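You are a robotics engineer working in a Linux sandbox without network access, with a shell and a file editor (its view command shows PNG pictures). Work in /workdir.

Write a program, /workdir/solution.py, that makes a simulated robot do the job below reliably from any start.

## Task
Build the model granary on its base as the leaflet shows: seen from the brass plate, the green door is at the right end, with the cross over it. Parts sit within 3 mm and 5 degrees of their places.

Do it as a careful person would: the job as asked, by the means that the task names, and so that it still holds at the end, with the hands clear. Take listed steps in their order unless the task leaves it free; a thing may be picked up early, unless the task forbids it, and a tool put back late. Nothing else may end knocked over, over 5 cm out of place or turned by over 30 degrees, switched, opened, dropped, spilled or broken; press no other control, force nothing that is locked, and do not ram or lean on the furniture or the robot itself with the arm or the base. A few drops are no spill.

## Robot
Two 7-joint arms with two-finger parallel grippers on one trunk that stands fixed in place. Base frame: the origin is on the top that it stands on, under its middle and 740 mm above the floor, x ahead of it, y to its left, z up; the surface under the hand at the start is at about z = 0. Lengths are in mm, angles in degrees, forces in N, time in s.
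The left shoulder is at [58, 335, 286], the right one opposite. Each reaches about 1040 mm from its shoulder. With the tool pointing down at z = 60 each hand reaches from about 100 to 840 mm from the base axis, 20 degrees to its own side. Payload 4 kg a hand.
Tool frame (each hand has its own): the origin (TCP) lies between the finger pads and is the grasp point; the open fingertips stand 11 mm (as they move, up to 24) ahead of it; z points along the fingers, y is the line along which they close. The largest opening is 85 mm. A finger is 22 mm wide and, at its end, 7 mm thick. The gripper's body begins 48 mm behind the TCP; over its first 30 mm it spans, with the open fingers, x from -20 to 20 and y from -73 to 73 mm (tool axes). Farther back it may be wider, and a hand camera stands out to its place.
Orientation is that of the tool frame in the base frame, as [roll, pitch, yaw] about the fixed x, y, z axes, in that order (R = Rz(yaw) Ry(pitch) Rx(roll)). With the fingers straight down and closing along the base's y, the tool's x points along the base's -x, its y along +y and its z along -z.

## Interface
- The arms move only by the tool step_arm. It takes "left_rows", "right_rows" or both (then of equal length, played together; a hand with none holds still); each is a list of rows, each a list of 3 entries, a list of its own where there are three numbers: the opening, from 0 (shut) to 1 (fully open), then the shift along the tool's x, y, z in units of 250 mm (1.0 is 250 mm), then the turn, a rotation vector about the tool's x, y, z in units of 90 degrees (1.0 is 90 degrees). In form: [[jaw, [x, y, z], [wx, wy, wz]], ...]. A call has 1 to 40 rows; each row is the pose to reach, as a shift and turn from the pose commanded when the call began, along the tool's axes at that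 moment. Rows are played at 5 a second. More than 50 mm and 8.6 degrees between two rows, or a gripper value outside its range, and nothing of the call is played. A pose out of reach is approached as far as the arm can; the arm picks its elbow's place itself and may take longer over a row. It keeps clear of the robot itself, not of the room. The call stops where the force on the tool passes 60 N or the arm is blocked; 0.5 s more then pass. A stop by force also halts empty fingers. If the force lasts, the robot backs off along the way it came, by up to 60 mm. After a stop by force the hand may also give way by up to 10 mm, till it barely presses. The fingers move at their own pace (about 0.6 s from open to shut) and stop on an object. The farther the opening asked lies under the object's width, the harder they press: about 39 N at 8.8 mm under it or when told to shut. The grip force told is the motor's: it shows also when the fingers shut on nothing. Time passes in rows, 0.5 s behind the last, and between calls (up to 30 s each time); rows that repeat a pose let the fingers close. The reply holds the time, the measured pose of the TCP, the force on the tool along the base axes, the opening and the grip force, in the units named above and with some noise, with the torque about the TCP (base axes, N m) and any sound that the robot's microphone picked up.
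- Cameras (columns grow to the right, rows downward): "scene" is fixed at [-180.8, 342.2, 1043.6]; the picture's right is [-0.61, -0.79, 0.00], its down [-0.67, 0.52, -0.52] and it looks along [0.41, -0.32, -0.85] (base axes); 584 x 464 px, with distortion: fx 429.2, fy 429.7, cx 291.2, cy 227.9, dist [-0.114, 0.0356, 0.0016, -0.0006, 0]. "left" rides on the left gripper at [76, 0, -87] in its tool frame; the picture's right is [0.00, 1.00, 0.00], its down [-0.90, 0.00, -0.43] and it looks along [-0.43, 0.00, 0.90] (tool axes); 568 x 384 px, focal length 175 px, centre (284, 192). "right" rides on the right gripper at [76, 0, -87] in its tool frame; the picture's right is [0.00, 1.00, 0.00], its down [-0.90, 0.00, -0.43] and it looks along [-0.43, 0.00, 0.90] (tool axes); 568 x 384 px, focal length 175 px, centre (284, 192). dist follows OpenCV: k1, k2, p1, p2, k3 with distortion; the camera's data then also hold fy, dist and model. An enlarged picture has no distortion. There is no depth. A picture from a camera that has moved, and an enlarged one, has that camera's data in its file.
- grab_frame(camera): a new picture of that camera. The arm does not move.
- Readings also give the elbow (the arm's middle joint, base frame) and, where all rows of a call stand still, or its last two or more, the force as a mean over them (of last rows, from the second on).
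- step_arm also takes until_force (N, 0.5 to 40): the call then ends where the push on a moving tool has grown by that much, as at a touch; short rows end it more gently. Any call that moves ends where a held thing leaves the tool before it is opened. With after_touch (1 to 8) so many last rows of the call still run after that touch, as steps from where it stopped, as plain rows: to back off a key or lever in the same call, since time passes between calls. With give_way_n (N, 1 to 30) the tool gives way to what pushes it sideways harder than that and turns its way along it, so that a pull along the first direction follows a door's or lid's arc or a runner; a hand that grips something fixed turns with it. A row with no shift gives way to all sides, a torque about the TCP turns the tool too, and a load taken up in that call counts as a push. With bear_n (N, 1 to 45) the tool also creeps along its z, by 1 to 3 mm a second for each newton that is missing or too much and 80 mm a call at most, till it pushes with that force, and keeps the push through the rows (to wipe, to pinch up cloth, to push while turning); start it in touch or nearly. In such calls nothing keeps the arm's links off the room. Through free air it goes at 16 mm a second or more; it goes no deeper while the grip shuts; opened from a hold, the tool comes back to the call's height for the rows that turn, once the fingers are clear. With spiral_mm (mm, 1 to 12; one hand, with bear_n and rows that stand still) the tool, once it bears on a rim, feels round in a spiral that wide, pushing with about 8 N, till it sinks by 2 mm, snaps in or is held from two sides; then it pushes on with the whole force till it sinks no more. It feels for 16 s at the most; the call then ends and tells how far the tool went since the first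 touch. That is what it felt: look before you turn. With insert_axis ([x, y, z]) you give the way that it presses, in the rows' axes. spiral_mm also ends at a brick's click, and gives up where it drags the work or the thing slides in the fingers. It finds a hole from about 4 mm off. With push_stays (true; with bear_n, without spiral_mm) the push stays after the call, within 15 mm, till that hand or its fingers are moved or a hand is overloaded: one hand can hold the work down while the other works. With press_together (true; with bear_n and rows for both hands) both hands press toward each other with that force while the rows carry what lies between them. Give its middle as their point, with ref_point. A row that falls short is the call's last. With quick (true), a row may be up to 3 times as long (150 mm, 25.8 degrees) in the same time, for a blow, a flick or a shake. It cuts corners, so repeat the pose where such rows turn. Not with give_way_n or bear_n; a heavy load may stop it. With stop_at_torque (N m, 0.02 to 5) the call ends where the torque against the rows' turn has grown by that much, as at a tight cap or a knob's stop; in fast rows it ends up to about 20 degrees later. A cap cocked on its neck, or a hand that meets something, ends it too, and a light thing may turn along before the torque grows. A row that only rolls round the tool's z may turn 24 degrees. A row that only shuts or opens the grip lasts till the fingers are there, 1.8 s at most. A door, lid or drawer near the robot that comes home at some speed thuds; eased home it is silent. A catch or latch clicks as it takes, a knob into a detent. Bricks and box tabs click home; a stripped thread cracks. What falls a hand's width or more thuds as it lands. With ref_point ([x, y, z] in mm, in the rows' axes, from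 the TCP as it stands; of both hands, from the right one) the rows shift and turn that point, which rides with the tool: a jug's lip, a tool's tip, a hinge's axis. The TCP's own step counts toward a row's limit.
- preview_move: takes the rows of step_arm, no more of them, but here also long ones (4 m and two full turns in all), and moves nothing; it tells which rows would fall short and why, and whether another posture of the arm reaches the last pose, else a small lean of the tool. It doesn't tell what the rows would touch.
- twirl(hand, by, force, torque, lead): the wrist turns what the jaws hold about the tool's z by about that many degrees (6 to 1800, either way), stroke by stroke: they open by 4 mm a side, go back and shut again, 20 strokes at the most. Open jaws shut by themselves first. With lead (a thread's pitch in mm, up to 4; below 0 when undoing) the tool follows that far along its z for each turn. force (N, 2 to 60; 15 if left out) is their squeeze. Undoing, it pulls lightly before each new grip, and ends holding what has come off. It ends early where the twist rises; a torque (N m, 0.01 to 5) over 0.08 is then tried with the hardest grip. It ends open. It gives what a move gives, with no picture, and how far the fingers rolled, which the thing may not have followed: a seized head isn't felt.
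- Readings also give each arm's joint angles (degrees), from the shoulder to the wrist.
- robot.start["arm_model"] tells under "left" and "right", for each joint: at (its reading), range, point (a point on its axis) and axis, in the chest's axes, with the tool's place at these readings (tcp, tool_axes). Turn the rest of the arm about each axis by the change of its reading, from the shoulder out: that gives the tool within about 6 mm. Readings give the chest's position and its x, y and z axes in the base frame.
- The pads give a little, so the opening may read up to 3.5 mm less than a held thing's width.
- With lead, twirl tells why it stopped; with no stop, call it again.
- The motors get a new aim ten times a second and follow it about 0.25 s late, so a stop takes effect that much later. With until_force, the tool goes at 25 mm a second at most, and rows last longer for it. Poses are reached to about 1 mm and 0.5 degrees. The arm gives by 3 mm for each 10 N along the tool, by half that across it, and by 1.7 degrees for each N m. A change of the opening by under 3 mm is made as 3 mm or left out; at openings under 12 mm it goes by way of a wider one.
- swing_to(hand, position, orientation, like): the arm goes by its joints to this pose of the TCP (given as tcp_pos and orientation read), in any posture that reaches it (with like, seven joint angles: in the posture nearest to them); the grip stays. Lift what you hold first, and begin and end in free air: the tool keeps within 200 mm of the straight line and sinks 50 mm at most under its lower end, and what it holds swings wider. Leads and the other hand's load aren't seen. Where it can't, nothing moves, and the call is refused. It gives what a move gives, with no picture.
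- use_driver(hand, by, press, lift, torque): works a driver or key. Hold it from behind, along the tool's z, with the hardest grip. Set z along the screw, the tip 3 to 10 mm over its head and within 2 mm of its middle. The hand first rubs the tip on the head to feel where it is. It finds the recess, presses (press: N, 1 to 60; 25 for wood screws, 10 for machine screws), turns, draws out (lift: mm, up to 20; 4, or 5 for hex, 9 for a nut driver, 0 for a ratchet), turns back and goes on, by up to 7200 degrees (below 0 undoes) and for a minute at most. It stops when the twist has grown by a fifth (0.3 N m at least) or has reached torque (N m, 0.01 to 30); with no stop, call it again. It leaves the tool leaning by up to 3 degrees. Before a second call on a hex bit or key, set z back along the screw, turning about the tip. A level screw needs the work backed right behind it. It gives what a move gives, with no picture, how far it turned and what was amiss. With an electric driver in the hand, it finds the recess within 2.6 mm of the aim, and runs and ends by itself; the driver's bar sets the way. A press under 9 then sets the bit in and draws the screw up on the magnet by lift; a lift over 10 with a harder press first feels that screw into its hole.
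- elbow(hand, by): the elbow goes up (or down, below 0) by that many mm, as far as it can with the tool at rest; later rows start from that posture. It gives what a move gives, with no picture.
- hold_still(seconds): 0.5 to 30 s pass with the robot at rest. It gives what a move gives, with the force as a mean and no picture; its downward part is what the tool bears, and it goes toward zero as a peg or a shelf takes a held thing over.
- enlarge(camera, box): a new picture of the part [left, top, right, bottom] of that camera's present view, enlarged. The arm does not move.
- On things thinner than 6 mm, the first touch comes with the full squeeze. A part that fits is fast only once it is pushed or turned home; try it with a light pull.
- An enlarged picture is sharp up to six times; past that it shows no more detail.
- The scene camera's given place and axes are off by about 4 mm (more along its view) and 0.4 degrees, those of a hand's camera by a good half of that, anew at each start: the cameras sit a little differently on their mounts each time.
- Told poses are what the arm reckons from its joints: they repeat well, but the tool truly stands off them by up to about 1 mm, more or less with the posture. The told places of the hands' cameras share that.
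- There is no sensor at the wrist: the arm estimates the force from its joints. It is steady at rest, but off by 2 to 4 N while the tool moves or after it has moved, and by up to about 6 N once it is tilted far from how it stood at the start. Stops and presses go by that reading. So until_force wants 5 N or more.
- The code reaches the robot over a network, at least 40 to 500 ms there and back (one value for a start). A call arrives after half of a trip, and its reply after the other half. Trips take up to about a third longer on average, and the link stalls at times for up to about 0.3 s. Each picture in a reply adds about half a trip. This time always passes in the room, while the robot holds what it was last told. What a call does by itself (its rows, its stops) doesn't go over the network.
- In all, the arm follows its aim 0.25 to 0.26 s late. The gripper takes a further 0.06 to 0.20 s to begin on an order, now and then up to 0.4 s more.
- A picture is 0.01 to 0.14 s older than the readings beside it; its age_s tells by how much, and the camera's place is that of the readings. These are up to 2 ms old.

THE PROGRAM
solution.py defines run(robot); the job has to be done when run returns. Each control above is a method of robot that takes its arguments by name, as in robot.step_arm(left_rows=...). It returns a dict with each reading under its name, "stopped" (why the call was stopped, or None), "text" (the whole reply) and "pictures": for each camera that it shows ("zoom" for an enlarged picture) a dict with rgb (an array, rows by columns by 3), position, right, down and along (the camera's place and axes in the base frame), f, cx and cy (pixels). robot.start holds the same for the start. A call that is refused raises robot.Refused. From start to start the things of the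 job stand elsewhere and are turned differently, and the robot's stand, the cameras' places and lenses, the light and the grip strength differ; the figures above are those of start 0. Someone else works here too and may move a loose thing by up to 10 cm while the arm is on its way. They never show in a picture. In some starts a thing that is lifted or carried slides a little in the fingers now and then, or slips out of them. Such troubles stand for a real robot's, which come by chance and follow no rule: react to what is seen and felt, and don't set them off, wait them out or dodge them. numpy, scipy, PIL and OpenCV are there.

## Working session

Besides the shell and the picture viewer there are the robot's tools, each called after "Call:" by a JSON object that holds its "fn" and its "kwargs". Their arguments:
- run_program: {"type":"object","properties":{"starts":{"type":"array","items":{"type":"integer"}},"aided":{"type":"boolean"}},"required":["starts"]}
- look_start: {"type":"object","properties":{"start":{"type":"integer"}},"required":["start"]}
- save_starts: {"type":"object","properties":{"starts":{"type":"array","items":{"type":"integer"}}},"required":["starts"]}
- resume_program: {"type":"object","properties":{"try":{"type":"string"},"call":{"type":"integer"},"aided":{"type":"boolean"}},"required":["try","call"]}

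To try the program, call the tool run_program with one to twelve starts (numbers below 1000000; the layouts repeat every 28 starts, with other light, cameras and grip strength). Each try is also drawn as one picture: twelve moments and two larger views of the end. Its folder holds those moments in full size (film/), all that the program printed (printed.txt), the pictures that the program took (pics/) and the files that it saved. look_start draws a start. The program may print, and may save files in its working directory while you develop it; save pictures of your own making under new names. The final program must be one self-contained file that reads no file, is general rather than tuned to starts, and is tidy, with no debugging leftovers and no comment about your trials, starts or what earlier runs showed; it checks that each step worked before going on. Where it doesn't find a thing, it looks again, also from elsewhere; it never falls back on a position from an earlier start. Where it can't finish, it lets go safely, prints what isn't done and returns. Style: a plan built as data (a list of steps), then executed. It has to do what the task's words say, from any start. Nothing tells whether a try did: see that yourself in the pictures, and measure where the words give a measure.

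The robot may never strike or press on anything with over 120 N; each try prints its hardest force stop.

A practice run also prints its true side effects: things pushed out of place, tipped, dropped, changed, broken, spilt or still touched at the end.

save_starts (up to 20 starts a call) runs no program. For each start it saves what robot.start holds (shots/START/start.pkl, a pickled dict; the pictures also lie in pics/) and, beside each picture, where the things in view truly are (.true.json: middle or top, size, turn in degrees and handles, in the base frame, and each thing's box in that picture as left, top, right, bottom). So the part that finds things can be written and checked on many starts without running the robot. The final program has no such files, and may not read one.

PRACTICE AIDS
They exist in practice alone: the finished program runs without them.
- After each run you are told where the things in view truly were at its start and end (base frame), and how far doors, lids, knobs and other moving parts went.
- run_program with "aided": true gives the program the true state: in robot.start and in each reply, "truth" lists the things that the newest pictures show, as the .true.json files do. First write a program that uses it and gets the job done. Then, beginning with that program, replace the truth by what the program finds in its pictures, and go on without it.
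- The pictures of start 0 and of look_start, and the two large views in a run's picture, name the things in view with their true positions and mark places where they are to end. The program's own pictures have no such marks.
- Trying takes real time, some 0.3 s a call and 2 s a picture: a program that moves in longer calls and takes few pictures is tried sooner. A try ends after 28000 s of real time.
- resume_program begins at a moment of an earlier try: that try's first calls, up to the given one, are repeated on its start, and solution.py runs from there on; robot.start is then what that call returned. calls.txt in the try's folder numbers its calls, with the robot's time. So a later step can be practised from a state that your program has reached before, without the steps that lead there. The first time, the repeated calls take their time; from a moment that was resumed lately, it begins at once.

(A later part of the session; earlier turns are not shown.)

View /workdir/v/fin0.png

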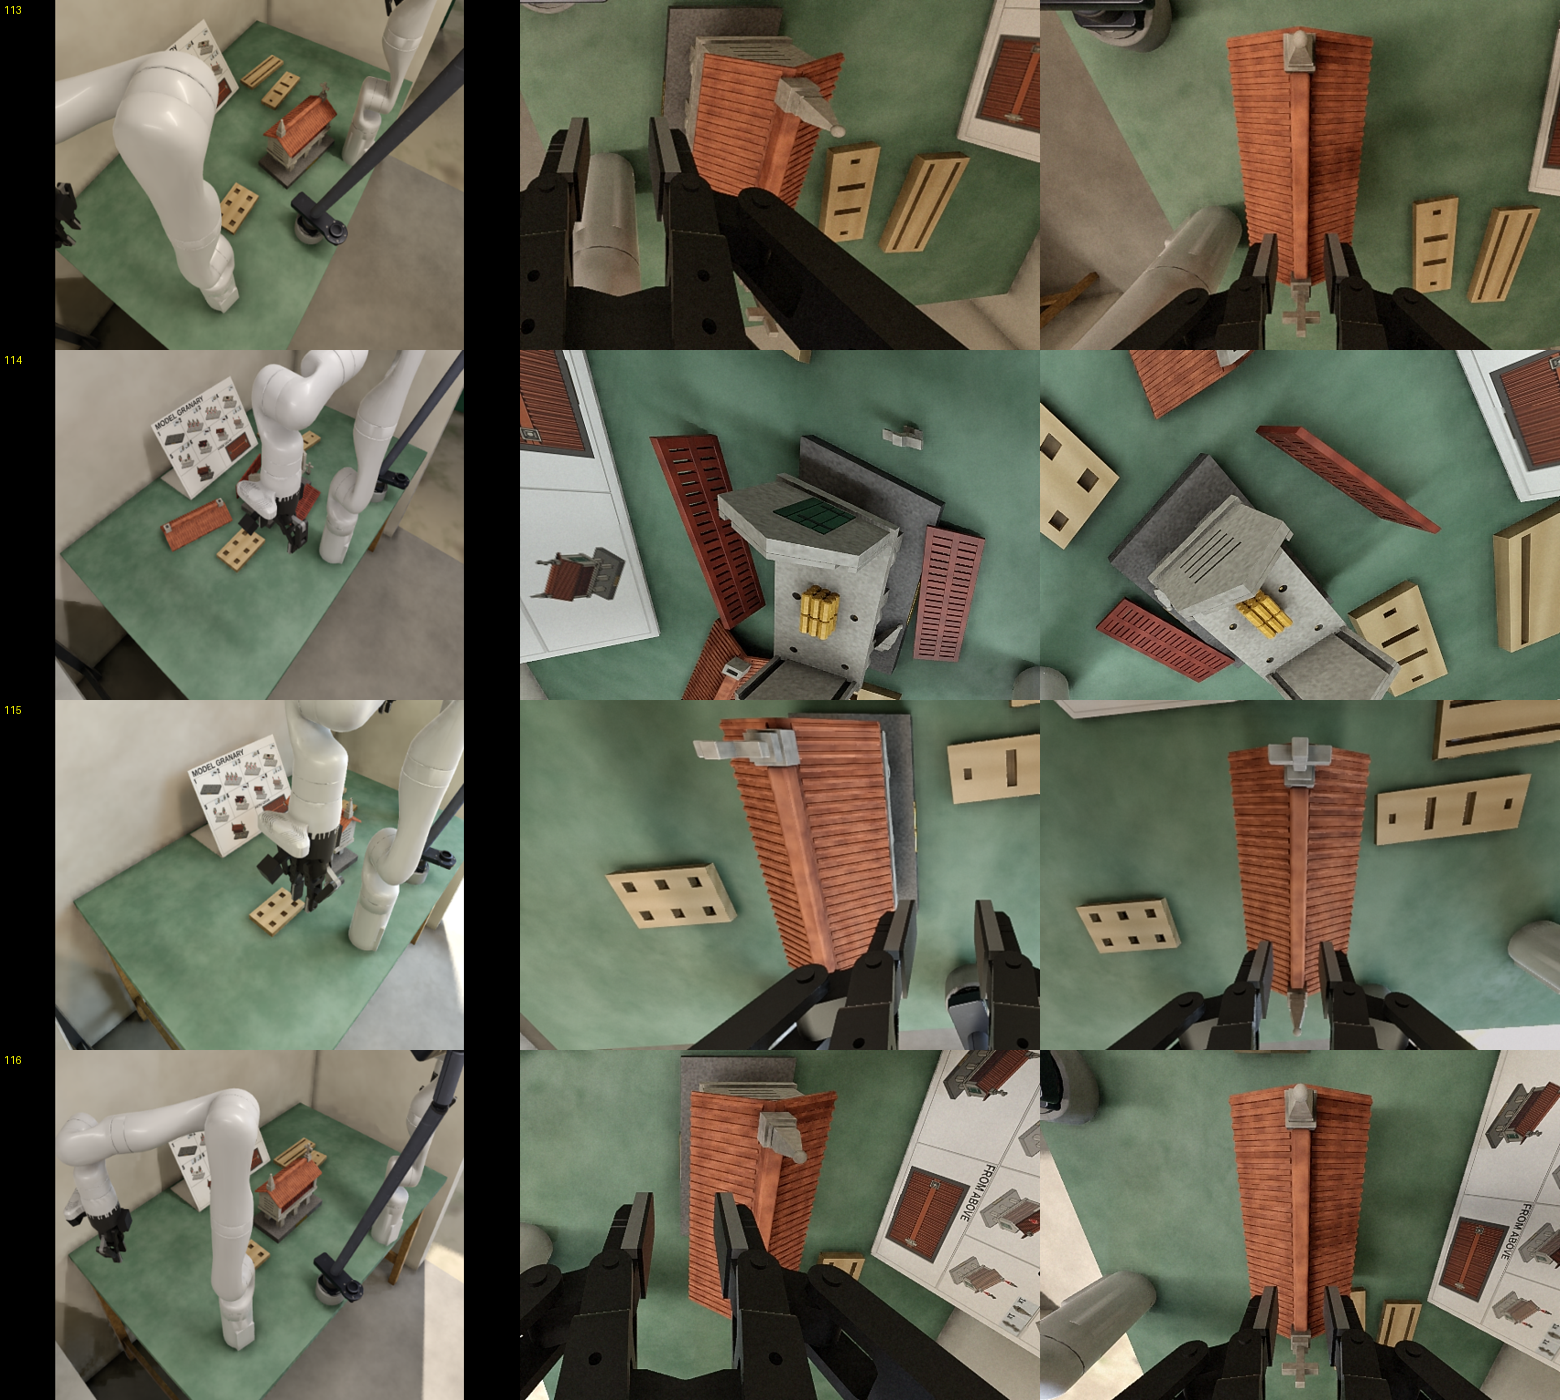

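View /workdir/v/fin1.png

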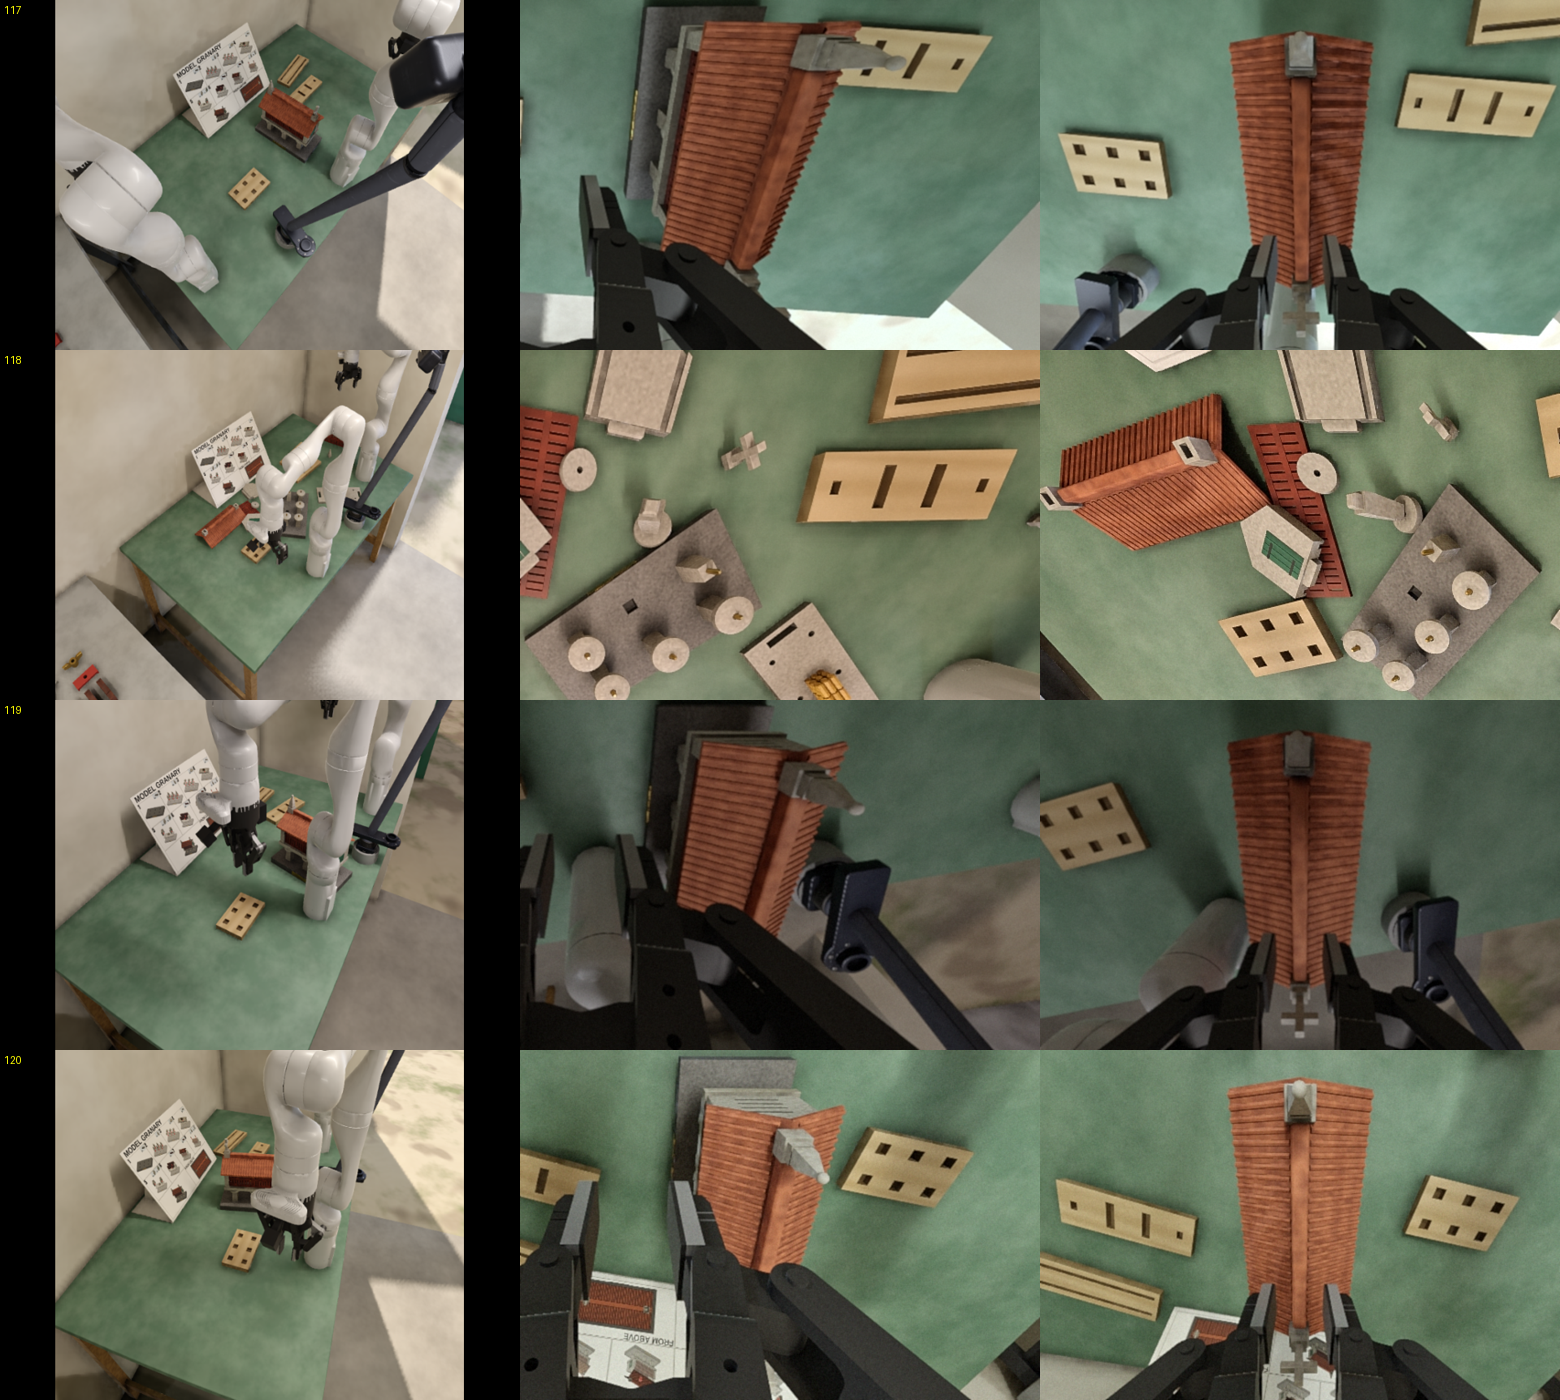

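View /workdir/v/fin2.png

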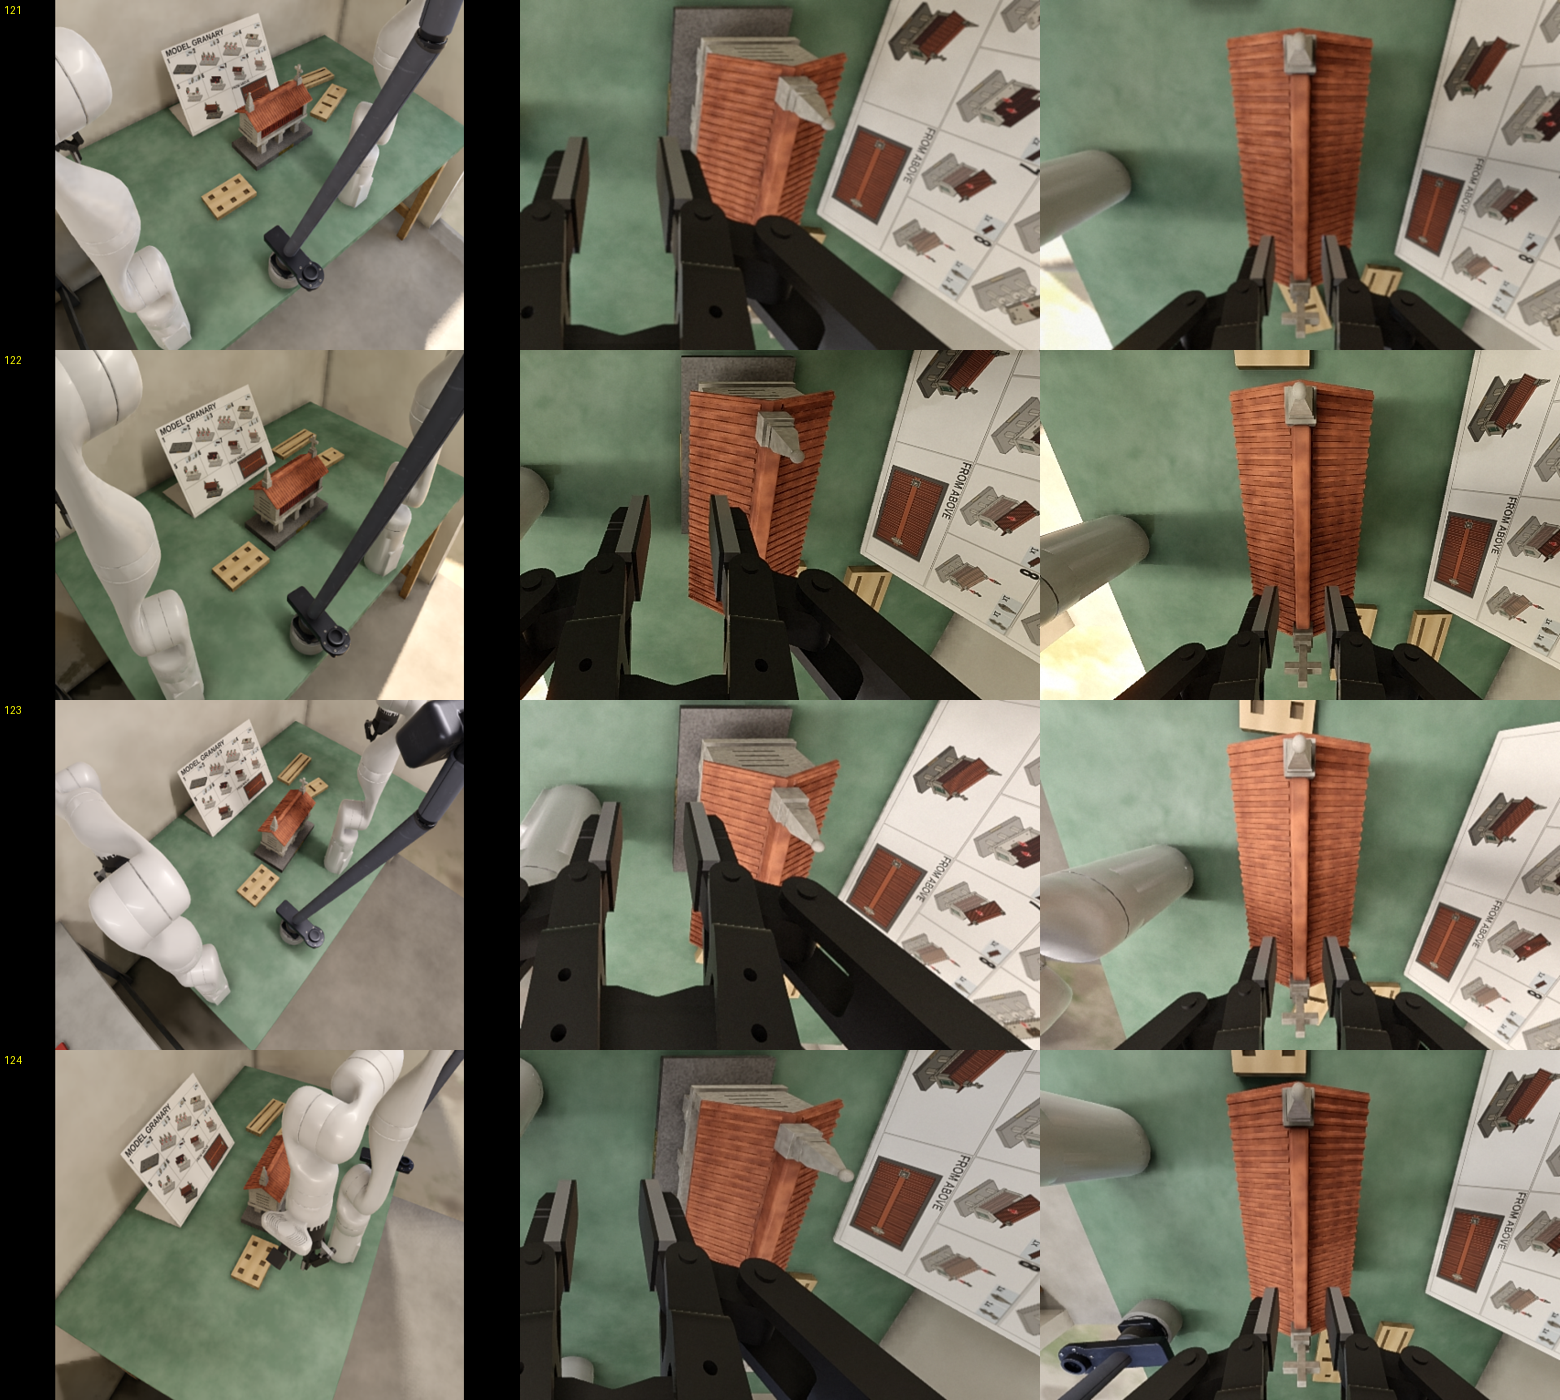

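```bash
cd /workdir && cat src/k_build.py src/l_run.py src/j_steps.py
```

```text
# ---------------------------------------------------------------- handling parts

PLAIN_SIGHT = 0.4
TOUCH = 7.0


def surroundings(body, margin):
    """The corners of a box round a body."""
    corners = body.shape.corners
    return carry(body.pose, box(*zip(corners.min(0) - margin, corners.max(0) + margin)))


def nearest_alike(kind, pose, other):
    """Of the turns of a pose that look alike, the one nearest to another pose."""
    return min(pose @ kind.symmetries, key=lambda alike: apart(alike, other)[1])


def slid(start, end):
    """The pose reached by sliding on a level top from one pose toward another."""
    return nudge(start, offset(start, end) * [1, 1, 0, 0, 0, 1])


class Hands:
    """Measures, takes, passes and sets down parts, each time by sight and then by feel."""

    def __init__(self, cell):
        self.cell = cell

    def measure(self, thing, views, wide, fine, *guesses):
        """Correct a thing's pose from the views, beginning where it was and at any other guesses.
        A built thing keeps its pose if it is hidden, or if searches for it have twice led back to the same doubt."""
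        arms = self.cell.arms
        others = self.cell.bodies(thing, *(arm.load for arm in arms)) + [body for arm in arms if arm.waits for body in arm.bodies()]
        fits = [fit(Body(thing.shape, pose), views, others, freedom(wide), freedom(fine)) for pose in (thing.pose, *guesses)]
        found = max(fits, key=lambda one: one.support + 0.03 * (one is fits[0]))
        doubt = bareness(Body(thing.shape, found.pose), views, [gable.body for gable in self.cell.of_kind(DOOR_GABLE)])
        if found.support - doubt >= PLAIN_SIGHT and found.count >= 12:
            self.cell.relocate(thing, found.pose if thing.place is None else slid(thing.place, found.pose))
            thing.doubts = 0
        elif thing.place is None or found.count >= 12 and thing.doubts < 2:
            thing.doubts += 1
            raise Lost(thing)

    def measure_loose(self, thing, views, ends_free=True):
        """Measure a thing that is to be taken.  Slats and tiles are easily mistaken for ends, so a wall goes by its rack if it can."""
        steps = (-12, -6, 6, 12) if thing.kind in (WALL, ROOF) and ends_free else ()
        guesses = [thing.pose @ shift(x) for x in steps]
        guesses += [arm.swung(angle) for arm in self.cell.arms if arm.load is thing for angle in arm.swings(70, 10)]
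        if thing.kind is WALL and thing.carrier:
            self.measure_loose(thing.carrier, views)
            self.measure(thing, views, (1.2, 1.2, 1.5, 0, 0, 0.5), (1, 1, 1.5, 0, 0, 1))
        elif plumb(thing.pose):
            self.measure(thing, views, (5, 5, 2, 0, 0, 15 if thing.kind.small else 3), (3, 3, 1.5, 0, 0, 5), *guesses)
        else:
            self.measure(thing, views, (5, 5, 3, *[10 if thing.kind.small else 4] * 3), (3, 3, 1.5, 5, 5, 5), *guesses)
            thing.pose = thing.kind.settled(thing.pose)

    def sight_whole(self, arm, touched):
        """Fit the held part in one picture: it may well have slid down, but it seldom swings round the pads unless it is overhung."""
        shape, pose, pads = arm.load.shape, arm.pose @ arm.held, arm.pose @ PADS
        slide = np.r_[unit(UP - arm.pose[2, 1] * arm.pose[:3, 1]), 0.0, 0.0, 0.0]
        swings, odds = arm.swings(26, 13), 0.1 if arm.overhung() else 0.2
        likely = [pose, nudge(pose, -8.0 * slide), *(map(arm.swung, swings) if arm.overhung() else ())]
        view = arm.photograph(np.vstack([surroundings(Body(shape, one), 6.0) for one in likely]))
        view.screens = view.screens[:2]

        def slid_down(drop):
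            wide = np.column_stack([7 * slide, freedom((2.5, 0.7, 1, 0, 0, 0), pads)])
            fine = np.column_stack([2 * slide, freedom((0.5, 0.5, 0.3, 0.5, 0.15, 0.5), pads)])
            return fit(Body(shape, nudge(pose, -drop * slide)), [view], [], wide, fine)

        def swung_by(angle, wide=(4, 0.7, 5, 1, 8, 1)):
            start = arm.swung(angle)
            return fit(Body(shape, start), [view], [], *(freedom(slack, pads, (pads - start)[:3, 3]) for slack in (wide, (2, 0.5, 2, 1, 3, 1))))

        def best_swing():
            return max(map(swung_by, swings), key=lambda one: one.support)

        found = slid_down(0)
        for lead, guess, *amounts in (0.06, slid_down, 10), (0.1, slid_down, 20), (0.15, swung_by, 0, (1.5, 1, 1.5, 3.5, 2, 3.5)), (odds, best_swing):
            if found.support + lead < 0.95:
                other = guess(*amounts)
                if other.support > found.support + (lead if found.support >= PLAIN_SIGHT else lead / 2):
                    found = other
        return self.tell_side(found, view) if arm.load.kind is CAPSTONE and not touched else found, view

    def tell_side(self, found, view):
        """A capstone's rim looks the same either way up: see on which side its hole fits better."""
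        poses = found.pose, found.pose @ shift(z=RIM) @ turn(x=180.0)
        same, flipped = (fit(Body(CAPSTONE.shape, pose), [view], [], freedom((2, 2, 2, 4, 4, 4)), freedom((2, 2, 2, 3, 3, 3))) for pose in poses)
        return flipped if flipped.support > max(same.support, PLAIN_SIGHT) + 0.05 else found

    def sight_edge(self, arm, touched):
        """Fit a wall that is held edge-on in close-ups.  It may have slid; it has hardly tipped unless it was touched or hangs off its middle."""
        pose, pads, whole = arm.pose @ arm.held, arm.pose @ PADS, arm.view_from(arm.pose)
        points = np.vstack([edge_points(Body(WALL.shape, pose), whole, [], 2.0)[0], carry(arm.pose, oblong(22, 6, 24))])
        rows = whole.project(points)[:, 1]
        bands = [points[(rows >= top) & (rows < bottom)] for top, bottom in itertools.pairwise(np.linspace(rows.min(), 220.0, 4))]
        views = [arm.photograph(np.vstack([band + 8.0 * UP, band - 12.0 * UP]), margin=6.0) for band in bands if len(band)]
        for view in views:
            view.screens = view.screens[:2]

        def fitted(start, wide, fine=(0.7, 0.5, 10, 0.2, 10, 0.5)):
            return fit(Body(WALL.shape, start), views, [], *(freedom(slack, start, (pads - start)[:3, 3]) for slack in (wide, fine)))

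        slid_down = fitted(pose, (0.7, 0.7, 10, 0, 0, 0), (0.7, 0.5, 6, 0.2, 0.1, 0.5))
        tipped = fitted(pose, (0.7, 0.7, 0, 0, 12, 0), (0.7, 0.5, 0.2, 0.2, 6, 0.5))
        lead = 0.005 if touched or abs((inverse(pose) @ pads)[0, 3]) > 10.0 else 0.06
        found = tipped if tipped.support > slid_down.support + lead else slid_down
        starts = [found.pose] + [arm.swung(angle) for angle in (12, -12, 24, -24, 36, -36) if found.support < 0.7]
        both = max((fitted(start, (0.7, 0.7, 4, 0, 6, 0)) for start in starts), key=lambda one: one.support)
        return both if both.support > found.support + 0.04 else found, views[0]

    def measure_load(self, arm, touched=False):
        """Correct how the held part sits in the fingers; returns a picture of it."""
        part = arm.load
        found, view = (self.sight_edge if part.kind is WALL and arm.width < 10.0 else self.sight_whole)(arm, touched)
        as_expected = apart(found.pose, arm.pose @ arm.held)[0] < 1.5
        if found.support + 0.1 * as_expected < PLAIN_SIGHT:
            part.unwanted = True
            raise Trouble(f"the {part.kind.name} does not sit in the fingers as it should")
        arm.held, part.pose = inverse(arm.pose) @ found.pose, found.pose
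        return view

    def tell_tenon(self, arm, view):
        """The pinnacle looks the same from four sides but for its tenon: see which way that stands out against the table."""
        part = arm.load
        masks = [view.silhouette([Body(part.shape, part.pose @ turn(z=yaw))]) for yaw in (0.0, 90.0)]
        votes = [(50.0 - paints(view)[..., 0])[ndimage.binary_erosion(one & ~other)].sum() for one, other in (masks, masks[::-1])]
        if votes[1] > votes[0]:
            arm.held = arm.held @ turn(z=90.0)
            part.pose = arm.pose @ arm.held

    def vantages(self, arm, hover, things, region):
        """Free poses beside the hover; first those from which the camera sees most of the things' edges within a region, lengthwise and across."""
        obstacles, low, high = self.cell.obstacles(arm), region.min(0), region.max(0)

        def merit(pose):
            view, seen = arm.view_from(pose), 0.0
            for thing in things:
                points, stretch = edge_points(thing.body, view, self.cell.bodies(thing, arm.load), 5.0)
                inside = ((points > low) & (points < high)).all(1)
                sizes = inside * np.linalg.norm(stretch, axis=1) / np.linalg.norm(points - view.eye, axis=1)
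                across = unit(np.cross(stretch, points - view.eye))[:, :2]
                seen += abs(np.linalg.det(sizes * across.T @ across)) ** 0.25
            return seen / np.sqrt(1.0 + arm.postures([pose])[0][0])

        ways = itertools.product((50.0, 120.0, 190.0) if (high - low).max() > 200.0 else (50.0,), range(0, 360, 45), (15.0, 50.0))
        poses = sorted((shift(*carry(turn(z=heading), [far, 0.0, lift])) @ hover for far, heading, lift in ways), key=merit, reverse=True)
        return (pose for pose in poses if self.cell.room(arm, pose, arm.hand(pose, arm.width), obstacles, 14.0) >= 14.0)

    def side_view(self, arm, hover, things, region, *onward):
        """A picture of a region from beside the hover, in a list that is empty if the arm gets to no such place."""
        poses = itertools.islice(self.vantages(arm, hover, things, region), 3)
        return [arm.photograph(region)] if any(self.cell.follow_route(arm, pose, list(onward)) for pose in poses) else []

    def approach(self, arm, tool, way, things, region):
        """Go to the start of a way to a pose by a second point of view; returns the pictures of a region from both."""
        hover = shift(*way) @ tool
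        self.cell.give_way(arm)
        views = self.side_view(arm, hover, things, region, hover, tool)
        self.cell.travel(arm, hover, tool)
        return views + [arm.photograph(region)]

    def two_views(self, arm, things, region):
        """Pictures of a region from where the hand is, and from beside there."""
        return [arm.photograph(region), *self.side_view(arm, arm.aim, things, region)]

    def descend(self, arm, tool, step, vias=()):
        """Go to a pose by feel, straight or by way of others; returns how far short of it a touch ended the move."""
        path = [pose for leg in itertools.pairwise([arm.aim, *vias, tool]) for pose in between(*leg, step)]
        return apart(arm.pose, tool)[0] if arm.follow(path, until_force=TOUCH) else 0.0

    def reach_for(self, thing, hold):
        """Bring the open hand up to a thing, and measure that."""
        arm = hold.arm
        depth = engagement(thing.body, hold.tool, hold.grasp.width, hold.exit)
        arm.set_jaw(hold.grasp.width + GAP)
        views = self.approach(arm, hold.tool, (max(depth, 0.0) + HOVER) * hold.exit, [thing], surroundings(thing.body, 18.0))
        self.measure_loose(thing, views, hold.site.rise < 30.0)
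        thing.pose = nearest_alike(thing.kind, thing.pose, hold.site.pose)

    def shut_on(self, thing, hold):
        """Bring the open fingers round a thing by feel, shut them, and see by the opening that they have it."""
        arm, width, tool = hold.arm, hold.grasp.width, thing.pose @ inverse(hold.site.pose) @ hold.tool
        depth = engagement(thing.body, tool, width, hold.exit)
        hover = shift(*(depth + HOVER) * hold.exit) @ tool
        arm.home_in(shift(*(depth + 6.0) * hold.exit) @ tool, 15.0)
        if self.descend(arm, tool, 5.0) > 2.0:
            arm.move(hover, 15.0)
            arm.shunned.append(tool)
            raise Lost(thing, "is not clear for the fingers")
        missed = offset(np.eye(4), inverse(tool) @ arm.pose)[:3] * [1, 0, 1]
        arm.set_jaw(width - 10.0)
        if abs(arm.width - width) > 4.0:
            arm.set_jaw(max(width, arm.width) + GAP)
            arm.move(hover, 15.0)
            raise Lost(thing)
        arm.load, arm.grasp = thing, hold.grasp
        arm.held = inverse(tool @ shift(*missed)) @ thing.pose

    def release(self, arm, thing, exit_=UP):
        """Let go, and draw the fingers clear."""
        arm.load = None
        arm.set_jaw(arm.grasp.width + GAP)
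        arm.move(shift(*(engagement(thing.body, arm.aim, arm.width, exit_) + HOVER) * exit_) @ arm.aim, 12.0)

    def pick(self, part, hold):
        arm = hold.arm
        self.reach_for(part, hold)
        self.shut_on(part, hold)
        part.carrier = None
        arm.move(shift(z=max(hold.site.rise, 8.0)) @ arm.aim, 4.0)
        arm.move(shift(*(HOVER if hold.exit is UP else 2 * HOVER) * hold.exit) @ arm.aim, 12.0)
        view = self.measure_load(arm)
        if part.kind is PINNACLE:
            self.tell_tenon(arm, view)

    def hand_over(self, part, giver, taker):
        """Hold the part out, and let go once the other hand has it."""
        self.cell.travel(giver.arm, giver.tool)
        part.pose, giver.arm.waits = giver.site.pose, True
        try:
            self.reach_for(part, taker)
            giver.arm.held = inverse(giver.arm.pose) @ part.pose
            self.target(part, giver.site)
            self.shut_on(part, taker)
            self.release(giver.arm, part, giver.exit)
        finally:
            giver.arm.waits = False
            part.unwanted |= part.doubts >= 2
        self.measure_load(taker.arm)

    def target(self, part, site):
        """The pose at a site for a part that is held over it; one that has turned in the fingers needs its move planned anew."""
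        target = nearest_alike(part.kind, site.pose, part.pose)
        part.turned = apart(target, part.pose)[1] > 12.0
        if part.turned:
            raise Trouble(f"the {part.kind.name} has turned in the fingers")
        return target

    def set_down(self, part, hold):
        """Lower the held part on to the table."""
        arm = hold.arm
        self.cell.travel(arm, shift(*HOVER * (hold.exit + 0.3 * UP)) @ hold.tool, hold.tool)
        with contextlib.suppress(Trouble):
            self.measure_load(arm)
        target = self.target(part, hold.site)
        if not self.descend(arm, shift(z=6.0) @ target @ inverse(arm.held), 4.0):
            self.descend(arm, shift(z=-1.0) @ target @ inverse(arm.held), 1.2)
        self.release(arm, part, hold.exit)
        part.pose, part.unwanted = target, False

    def goes_in(self, arm, target, height, step, vias=()):
        """Lower the held part by feel to a height over its place; tells whether it got there, or nearly."""
        part = arm.load
        if self.descend(arm, shift(z=height) @ target @ inverse(arm.held), step, vias) > 3.0 or height > 0.0:
            with contextlib.suppress(Trouble):
                self.measure_load(arm, touched=True)
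        error = offset(shift(z=height) @ target, part.pose)
        return error[2] < 6.0 and np.linalg.norm(error[3:5]) < 3.5
< truncated lines 262-291 >
...      return max(np.linalg.norm(error[:2]), abs(error[2]), np.linalg.norm(error[3:5])) < 4.0

    def slide(self, rack, leg):
        """Slide a rack a little way over the table."""
        arm = leg.pick.arm
        self.reach_for(rack, leg.pick)
        self.shut_on(rack, leg.pick)
        arm.load, rack.shifted = None, True
        move = offset(arm.aim, shift(z=0.5) @ slid(rack.pose, leg.put.site.pose) @ inverse(arm.held))
        arm.follow([nudge(arm.aim, move * share) for share in np.linspace(0.0, 1.0, 20)], until_force=20.0)
        self.cell.relocate(rack, slid(rack.pose, arm.pose @ arm.held))
        self.release(arm, rack, leg.put.exit)
        self.measure(rack, self.two_views(arm, [rack], surroundings(rack.body, 20.0)), (12, 12, 0, 0, 0, 8), (3, 3, 0, 0, 0, 3))

    def push(self, part, leg):
        """Push a lying part along with the shut fingers, and look where it has got to."""
        arm = leg.pick.arm
        arm.set_jaw(0.0)
        self.cell.travel(arm, shift(z=2 * HOVER) @ leg.pick.tool, leg.pick.tool, leg.put.tool)
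        if not self.descend(arm, leg.pick.tool, 4.0):
            self.descend(arm, leg.put.tool, 5.0)
            part.pose = shift(*(arm.pose - leg.pick.tool)[:2, 3]) @ part.pose
        arm.move(shift(*2 * HOVER * UP - 5.0 * unit((leg.put.tool - leg.pick.tool)[:3, 3])) @ arm.aim, 12.0)
        self.cell.search(part)

    def put_aside(self, part, added=()):
        """Set the held part on the open table, clear also of some added bodies."""
        leg = Planner(self.cell, part, added=added).aside()
        if leg is None:
            raise Trouble(f"there is no place for the {part.kind.name}")
        self.set_down(part, leg.put)

    def withdraw(self):
        """Put down whatever a hand still holds, and take both hands clear."""
        for arm in sorted(self.cell.arms, key=lambda arm: arm.load is None):
            with contextlib.suppress(Trouble):
                if arm.load:
                    self.put_aside(arm.load)
            with contextlib.suppress(Trouble):
                if arm.load:
                    self.descend(arm, shift(z=-lowest(arm.load.body)) @ arm.aim, 4.0)
                    self.release(arm, arm.load)
            with contextlib.suppress(Trouble):
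                self.cell.park(arm)


# ---------------------------------------------------------------- carrying out the plan

MOVES, TROUBLES = 60, 14
TOLERANCE = 3.0
# How far to search for a thing of which few edges show, so as not to take another thing's for them.
MOSTLY_HIDDEN = (2, 2, 1, 0, 0, 0.7)


class Builder:
    """Does the steps move by move, and tries again where one fails."""

    def __init__(self, robot):
        self.cell = Cell(robot)
        self.hands = Hands(self.cell)
        self.done, self.built = 0, {}

    def work(self):
        actions = {Survey: self.survey, MakeRoom: self.make_room, Put: self.put, Centre: self.centre}
        moves, troubles, lost = Counter(), Counter(), None
        while self.done < len(PLAN):
            step = PLAN[self.done]
            moves[step.name] += 1
            if moves[step.name] > MOVES or troubles[step.name] >= TROUBLES:
                raise Trouble(f"no way is left for {step.name}")
            try:
                if lost:
                    thing, lost = lost, None
                    self.recover(thing)
                elif actions[type(step)](step):
                    self.done += 1
                    for arm in self.cell.arms:
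                        arm.shunned.clear()
            except Trouble as trouble:
                print(f"{step.name}: {trouble}")
                troubles[step.name] += trouble.weight
                lost = getattr(trouble, "thing", None)

    def recover(self, thing):
        """Find a thing again after it slipped or was moved, and go back to any step that has come undone."""
        for arm in self.cell.arms:
            if arm.load is thing:
                self.hands.measure_load(arm)
            elif not (arm.load or self.cell.at_rest(arm)):
                arm.set_jaw(arm.width + GAP)
                arm.move(shift(z=40.0) @ arm.aim, 12.0)
        if thing not in self.held():
            self.cell.search(thing)
        for name, part in list(self.built.items()):
            true = self.built["base"].pose @ part.place
            if np.greater(apart(nearest_alike(part.kind, part.pose, true), true), (6.0, 10.0)).any():
                self.undo(name)

    def undo(self, name):
        part = self.built.pop(name)
        part.place = part.carrier = None
        self.done = min(self.done, [step.name for step in PLAN].index(name))

    def held(self):
        return [arm.load for arm in self.cell.arms if arm.load]

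    def loose(self):
        """The parts that are neither built in nor lost."""
        return [part for kind in dict.fromkeys(step.kind for step in PUTS) for part in self.cell.of_kind(kind) if part.place is None]

    def frame(self, things):
        """The base's pose as some built things tell it."""
        planned, seen = (np.vstack([carry(getattr(thing, key), thing.shape.corners) for thing in things]) for key in ("place", "pose"))
        spreads = [(points - points.mean(0)) @ [1, 1j, 0] for points in (planned, seen)]
        return shift(*seen.mean(0)) @ turn(z=np.angle(np.vdot(*spreads), deg=True)) @ shift(*-planned.mean(0))

    def site(self, step):
        """Where a step's part belongs, going by the parts that guide it."""
        return Site(self.frame([self.built[name] for name in step.on]) @ step.place, step.rise)

    def survey(self, _):
        by_arm = self.cell.first_survey()
        self.cell.take_stock(by_arm)
        self.cell.orient(sum(by_arm.values(), []))
        self.built["base"], = self.cell.of_kind(BASE)
        for thing in [thing for thing in self.cell.things if thing.lost][:1]:
            with contextlib.suppress(Trouble):
                self.cell.search(thing)
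        self.cell.tried.clear()
        return True

    def make_room(self, _):
        """Shift one thing that the parts built ahead of it would put out of easy reach; tells whether none is left."""
        for kind, count in {step.kind: k for k, step in enumerate(PUTS)}.items():
            ahead = [Body(step.kind.shape, self.built["base"].pose @ step.place) for step in PUTS[:count]]
            gone = [part for part in self.loose() if part.kind in [step.kind for step in PUTS[:count + 1]]]
            for part in self.cell.of_kind(kind):
                now, later = Planner(self.cell, part.carrier or part), Planner(self.cell, part, gone, ahead)
                if part in self.held():
                    part.shifted = True
                    return self.hands.put_aside(part, ahead)
                if self.held() or now.thing.shifted:
                    continue
                if part.carrier:
                    leg = now.shunt(ahead)
                    if leg:
                        return self.hands.slide(part.carrier, leg)
                elif later.effort(now.start) > now.effort(now.start) + 2.5 and (leg := now.aside()):
                    return self.hands.pick(part, leg.pick)
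        return True

    def put(self, step):
        """Make one move toward a step, first clearing away what lies on the base; tells whether its part is in."""
        base = self.built["base"]
        if base.lost:
            raise Lost(base)
        if step.name in self.built:
            return True
        site = self.site(step)
        loose = sorted(self.loose(), key=lambda part: apart(part.pose, site.pose)[0])
        strays = [part for part in loose if clearance(carry(part.pose, part.shape.corners) * [1, 1, 0] + 10 * UP, [base.body], 0.0) < -4.0]
        urgent = self.held() or [part for part in loose if part.unwanted] or strays
        parts = urgent or [part for part in loose if part.kind is step.kind]
        if not parts:
            raise Lost(next(thing for thing in self.cell.things if thing.kind is step.kind and thing.lost), "has not been found")
        for onward, part in itertools.product((False, True) if parts[0].unwanted else (True, False), parts):
            planner = Planner(self.cell, part)
            leg = part.kind is step.kind and planner.way(site) if onward else planner.aside()
            if not leg:
                continue
            if part not in self.held():
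                return self.hands.pick(part, leg.pick)
            if leg.taker:
                return self.hands.hand_over(part, leg.put, leg.taker)
            return self.seat(part, leg.put, step) if leg.put.site is site else self.hands.set_down(part, leg.put)
        return self.clear_way(max(parts, key=lambda part: carry(part.pose, part.shape.centre)[2] // 4.0))

    def clear_way(self, part):
        """Let the fingers get at a part: have a loose neighbour set aside, or push the part away, or else take off what was built last."""
        def free_without(gone):
            planner = Planner(self.cell, part, gone)
            return planner.holds(planner.start)

        skin, hemmed_in = carry(part.pose, part.shape.skin(5.0)), not free_without([])
        others = [other for other in self.loose() if other is not part and not other.unwanted]
        neighbours, built = sorted(others, key=lambda other: clearance(skin, [other.body], 200.0))[:3], list(self.built.values())[1:]
        for count, neighbour in enumerate(neighbours, 1):
            if hemmed_in and free_without(neighbours[:count]):
                neighbour.unwanted = True
                return
        if part not in self.held() and (leg := Planner(self.cell, part).push()):
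            self.hands.push(part, leg)
        elif hemmed_in and free_without(neighbours + built):
            built[-1].unwanted = True
            self.undo(list(self.built)[-1])
        else:
            raise Lost(part, "cannot be moved from where it seems to be")

    def seat(self, part, hold, step):
        """Measure a step's guides, put its part in, and see that it sits in its place."""
        arm, guides = hold.arm, [self.built[name] for name in step.on]
        region = surroundings(Body(part.shape, hold.site.pose), 28.0)
        if not part.kind.small:
            region = np.vstack([region] + [surroundings(guide.body, 5.0) for guide in guides])
        views = self.hands.approach(arm, hold.tool, (step.rise + HOVER) * UP, guides, region)
        for guide in guides:
            self.hands.measure(guide, views, MOSTLY_HIDDEN if part.kind is ROOF else (5, 5, 3, 0, 0, 2), (3, 3, 2, 0, 0, 1))
        site = self.site(step)
        self.hands.insert(arm, site, step.vias)
        if not any(self.hands.sits_true(arm, part, site.pose) for _ in range(2)):
            raise Trouble(f"the {part.kind.name} sits askew")
        part.pose, part.place, part.carrier = slid(step.place, part.pose), step.place, self.built["base"]
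        self.built[step.name] = part
        return True

    def centre(self, step):
        """Take up the play of a built part: shift it, with what stands on it, until it is true over the base."""
        base, group = self.built["base"], [self.built[name] for name in step.group]
        part, seats = group[0], [inverse(group[0].pose) @ thing.pose for thing in group]
        region = np.vstack([surroundings(thing.body, 5.0) for thing in (base, *group)])
        for shifts in itertools.count():
            leg = Planner(self.cell, part).leg(Site(part.pose, 0.0), Site(part.pose, 0.0))
            if leg is None:
                print(f"{step.name}: not done, as the fingers cannot get at it")
                return True
            arm = leg.pick.arm
            arm.set_jaw(leg.pick.grasp.width + GAP)
            views = self.hands.approach(arm, leg.pick.tool, 90.0 * leg.pick.exit, [base], region)
            for thing, wide in ((base, MOSTLY_HIDDEN), (part, (4, 4, 2, 0, 0, 1))):
                self.hands.measure(thing, views, wide, (2, 2, 1, 0, 0, 0.7))
            true = slid(part.pose, base.pose @ part.place)
            error = np.linalg.norm(carry(part.pose - true, part.shape.corners), axis=1).max()
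            if error < step.within or shifts == 3:
                if error > TOLERANCE:
                    print(f"{step.name}: not done, as a corner stays {error:.1f} mm off")
                return True
            self.hands.shut_on(part, leg.pick)
            arm.load = None
            arm.move(true @ inverse(part.pose) @ arm.aim, 0.8, until_force=10.0)
            for thing, seat in zip(group, seats):
                thing.pose = true @ seat
            self.hands.release(arm, part, leg.pick.exit)


def run(robot):
    builder = Builder(robot)
    try:
        builder.work()
    except Exception as trouble:
        print(f"Stopped: {trouble}.  Not done: {', '.join(step.name for step in PLAN[builder.done:])}.")
    else:
        print("The granary is built.")
    builder.hands.withdraw()
# ---------------------------------------------------------------- the plan

# Find everything on the table.
Survey = namedtuple("Survey", "name")

# Bring nearer whatever would be hard to get at when its turn comes.
MakeRoom = namedtuple("MakeRoom", "name")

# Bring a part of some kind to its place in the base's frame.  It slides down into that over the last `rise`
# millimetres, guided by the parts of the steps that are named under `on`, and is led in by way of any `vias`.
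Put = namedtuple("Put", "name kind place rise on vias", defaults=[()])

# Shift the first of a group of built parts, and the others with it, unless it is `within` so much of its place.
Centre = namedtuple("Centre", "name group within")

# A groove's inner lip is the higher one: a wall passes well outside it, and leans on it to pass the outer lip.
PAST_LIPS = [(0, -1.9, 76.5), (0, -1.9, 72.3), (0, 0.8, 67.7), (0, 0.8, 63.0)]

PLAN = [
    Survey("looking over the table"),
    MakeRoom("making room"),
    *(Put(f"pillar {k}", PILLAR, shift(x, y, 12.0), 10.0, ["base"]) for k, (x, y) in enumerate(SOCKETS, 1)),
    *(Put(f"capstone {k}", CAPSTONE, shift(x, y, 68.0), 21.0, [f"pillar {k}"]) for k, (x, y) in enumerate(SOCKETS, 1)),
    Put("floor", FLOOR, shift(z=79.0), 10.0, ["base"]),
    Put("door gable", DOOR_GABLE, shift(ENDS[0], 0, 91.0), 10.0, ["floor"]),
    Put("plain gable", PLAIN_GABLE, shift(ENDS[1], 0, 91.0) @ turn(z=180), 10.0, ["floor"]),
    Put("front wall", WALL, shift(0, -37.8, 91.0), 73.5, ["door gable", "plain gable"], PAST_LIPS),
    Put("back wall", WALL, shift(0, 37.8, 91.0) @ turn(z=180), 73.5, ["door gable", "plain gable"], PAST_LIPS),
    Centre("centring the floor", ["floor", "door gable", "plain gable", "front wall", "back wall"], 1.4),
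    Put("roof", ROOF, shift(z=150.0), 36.0, ["door gable", "plain gable"]),
    Put("cross", CROSS, shift(ENDS[0], 0, 197.0), 10.0, ["roof"]),
    Put("pinnacle", PINNACLE, shift(ENDS[1], 0, 197.0), 10.0, ["roof"]),
    Centre("centring the roof", ["roof", "cross", "pinnacle"], 1.9),
]
PUTS = [step for step in PLAN if isinstance(step, Put)]
```

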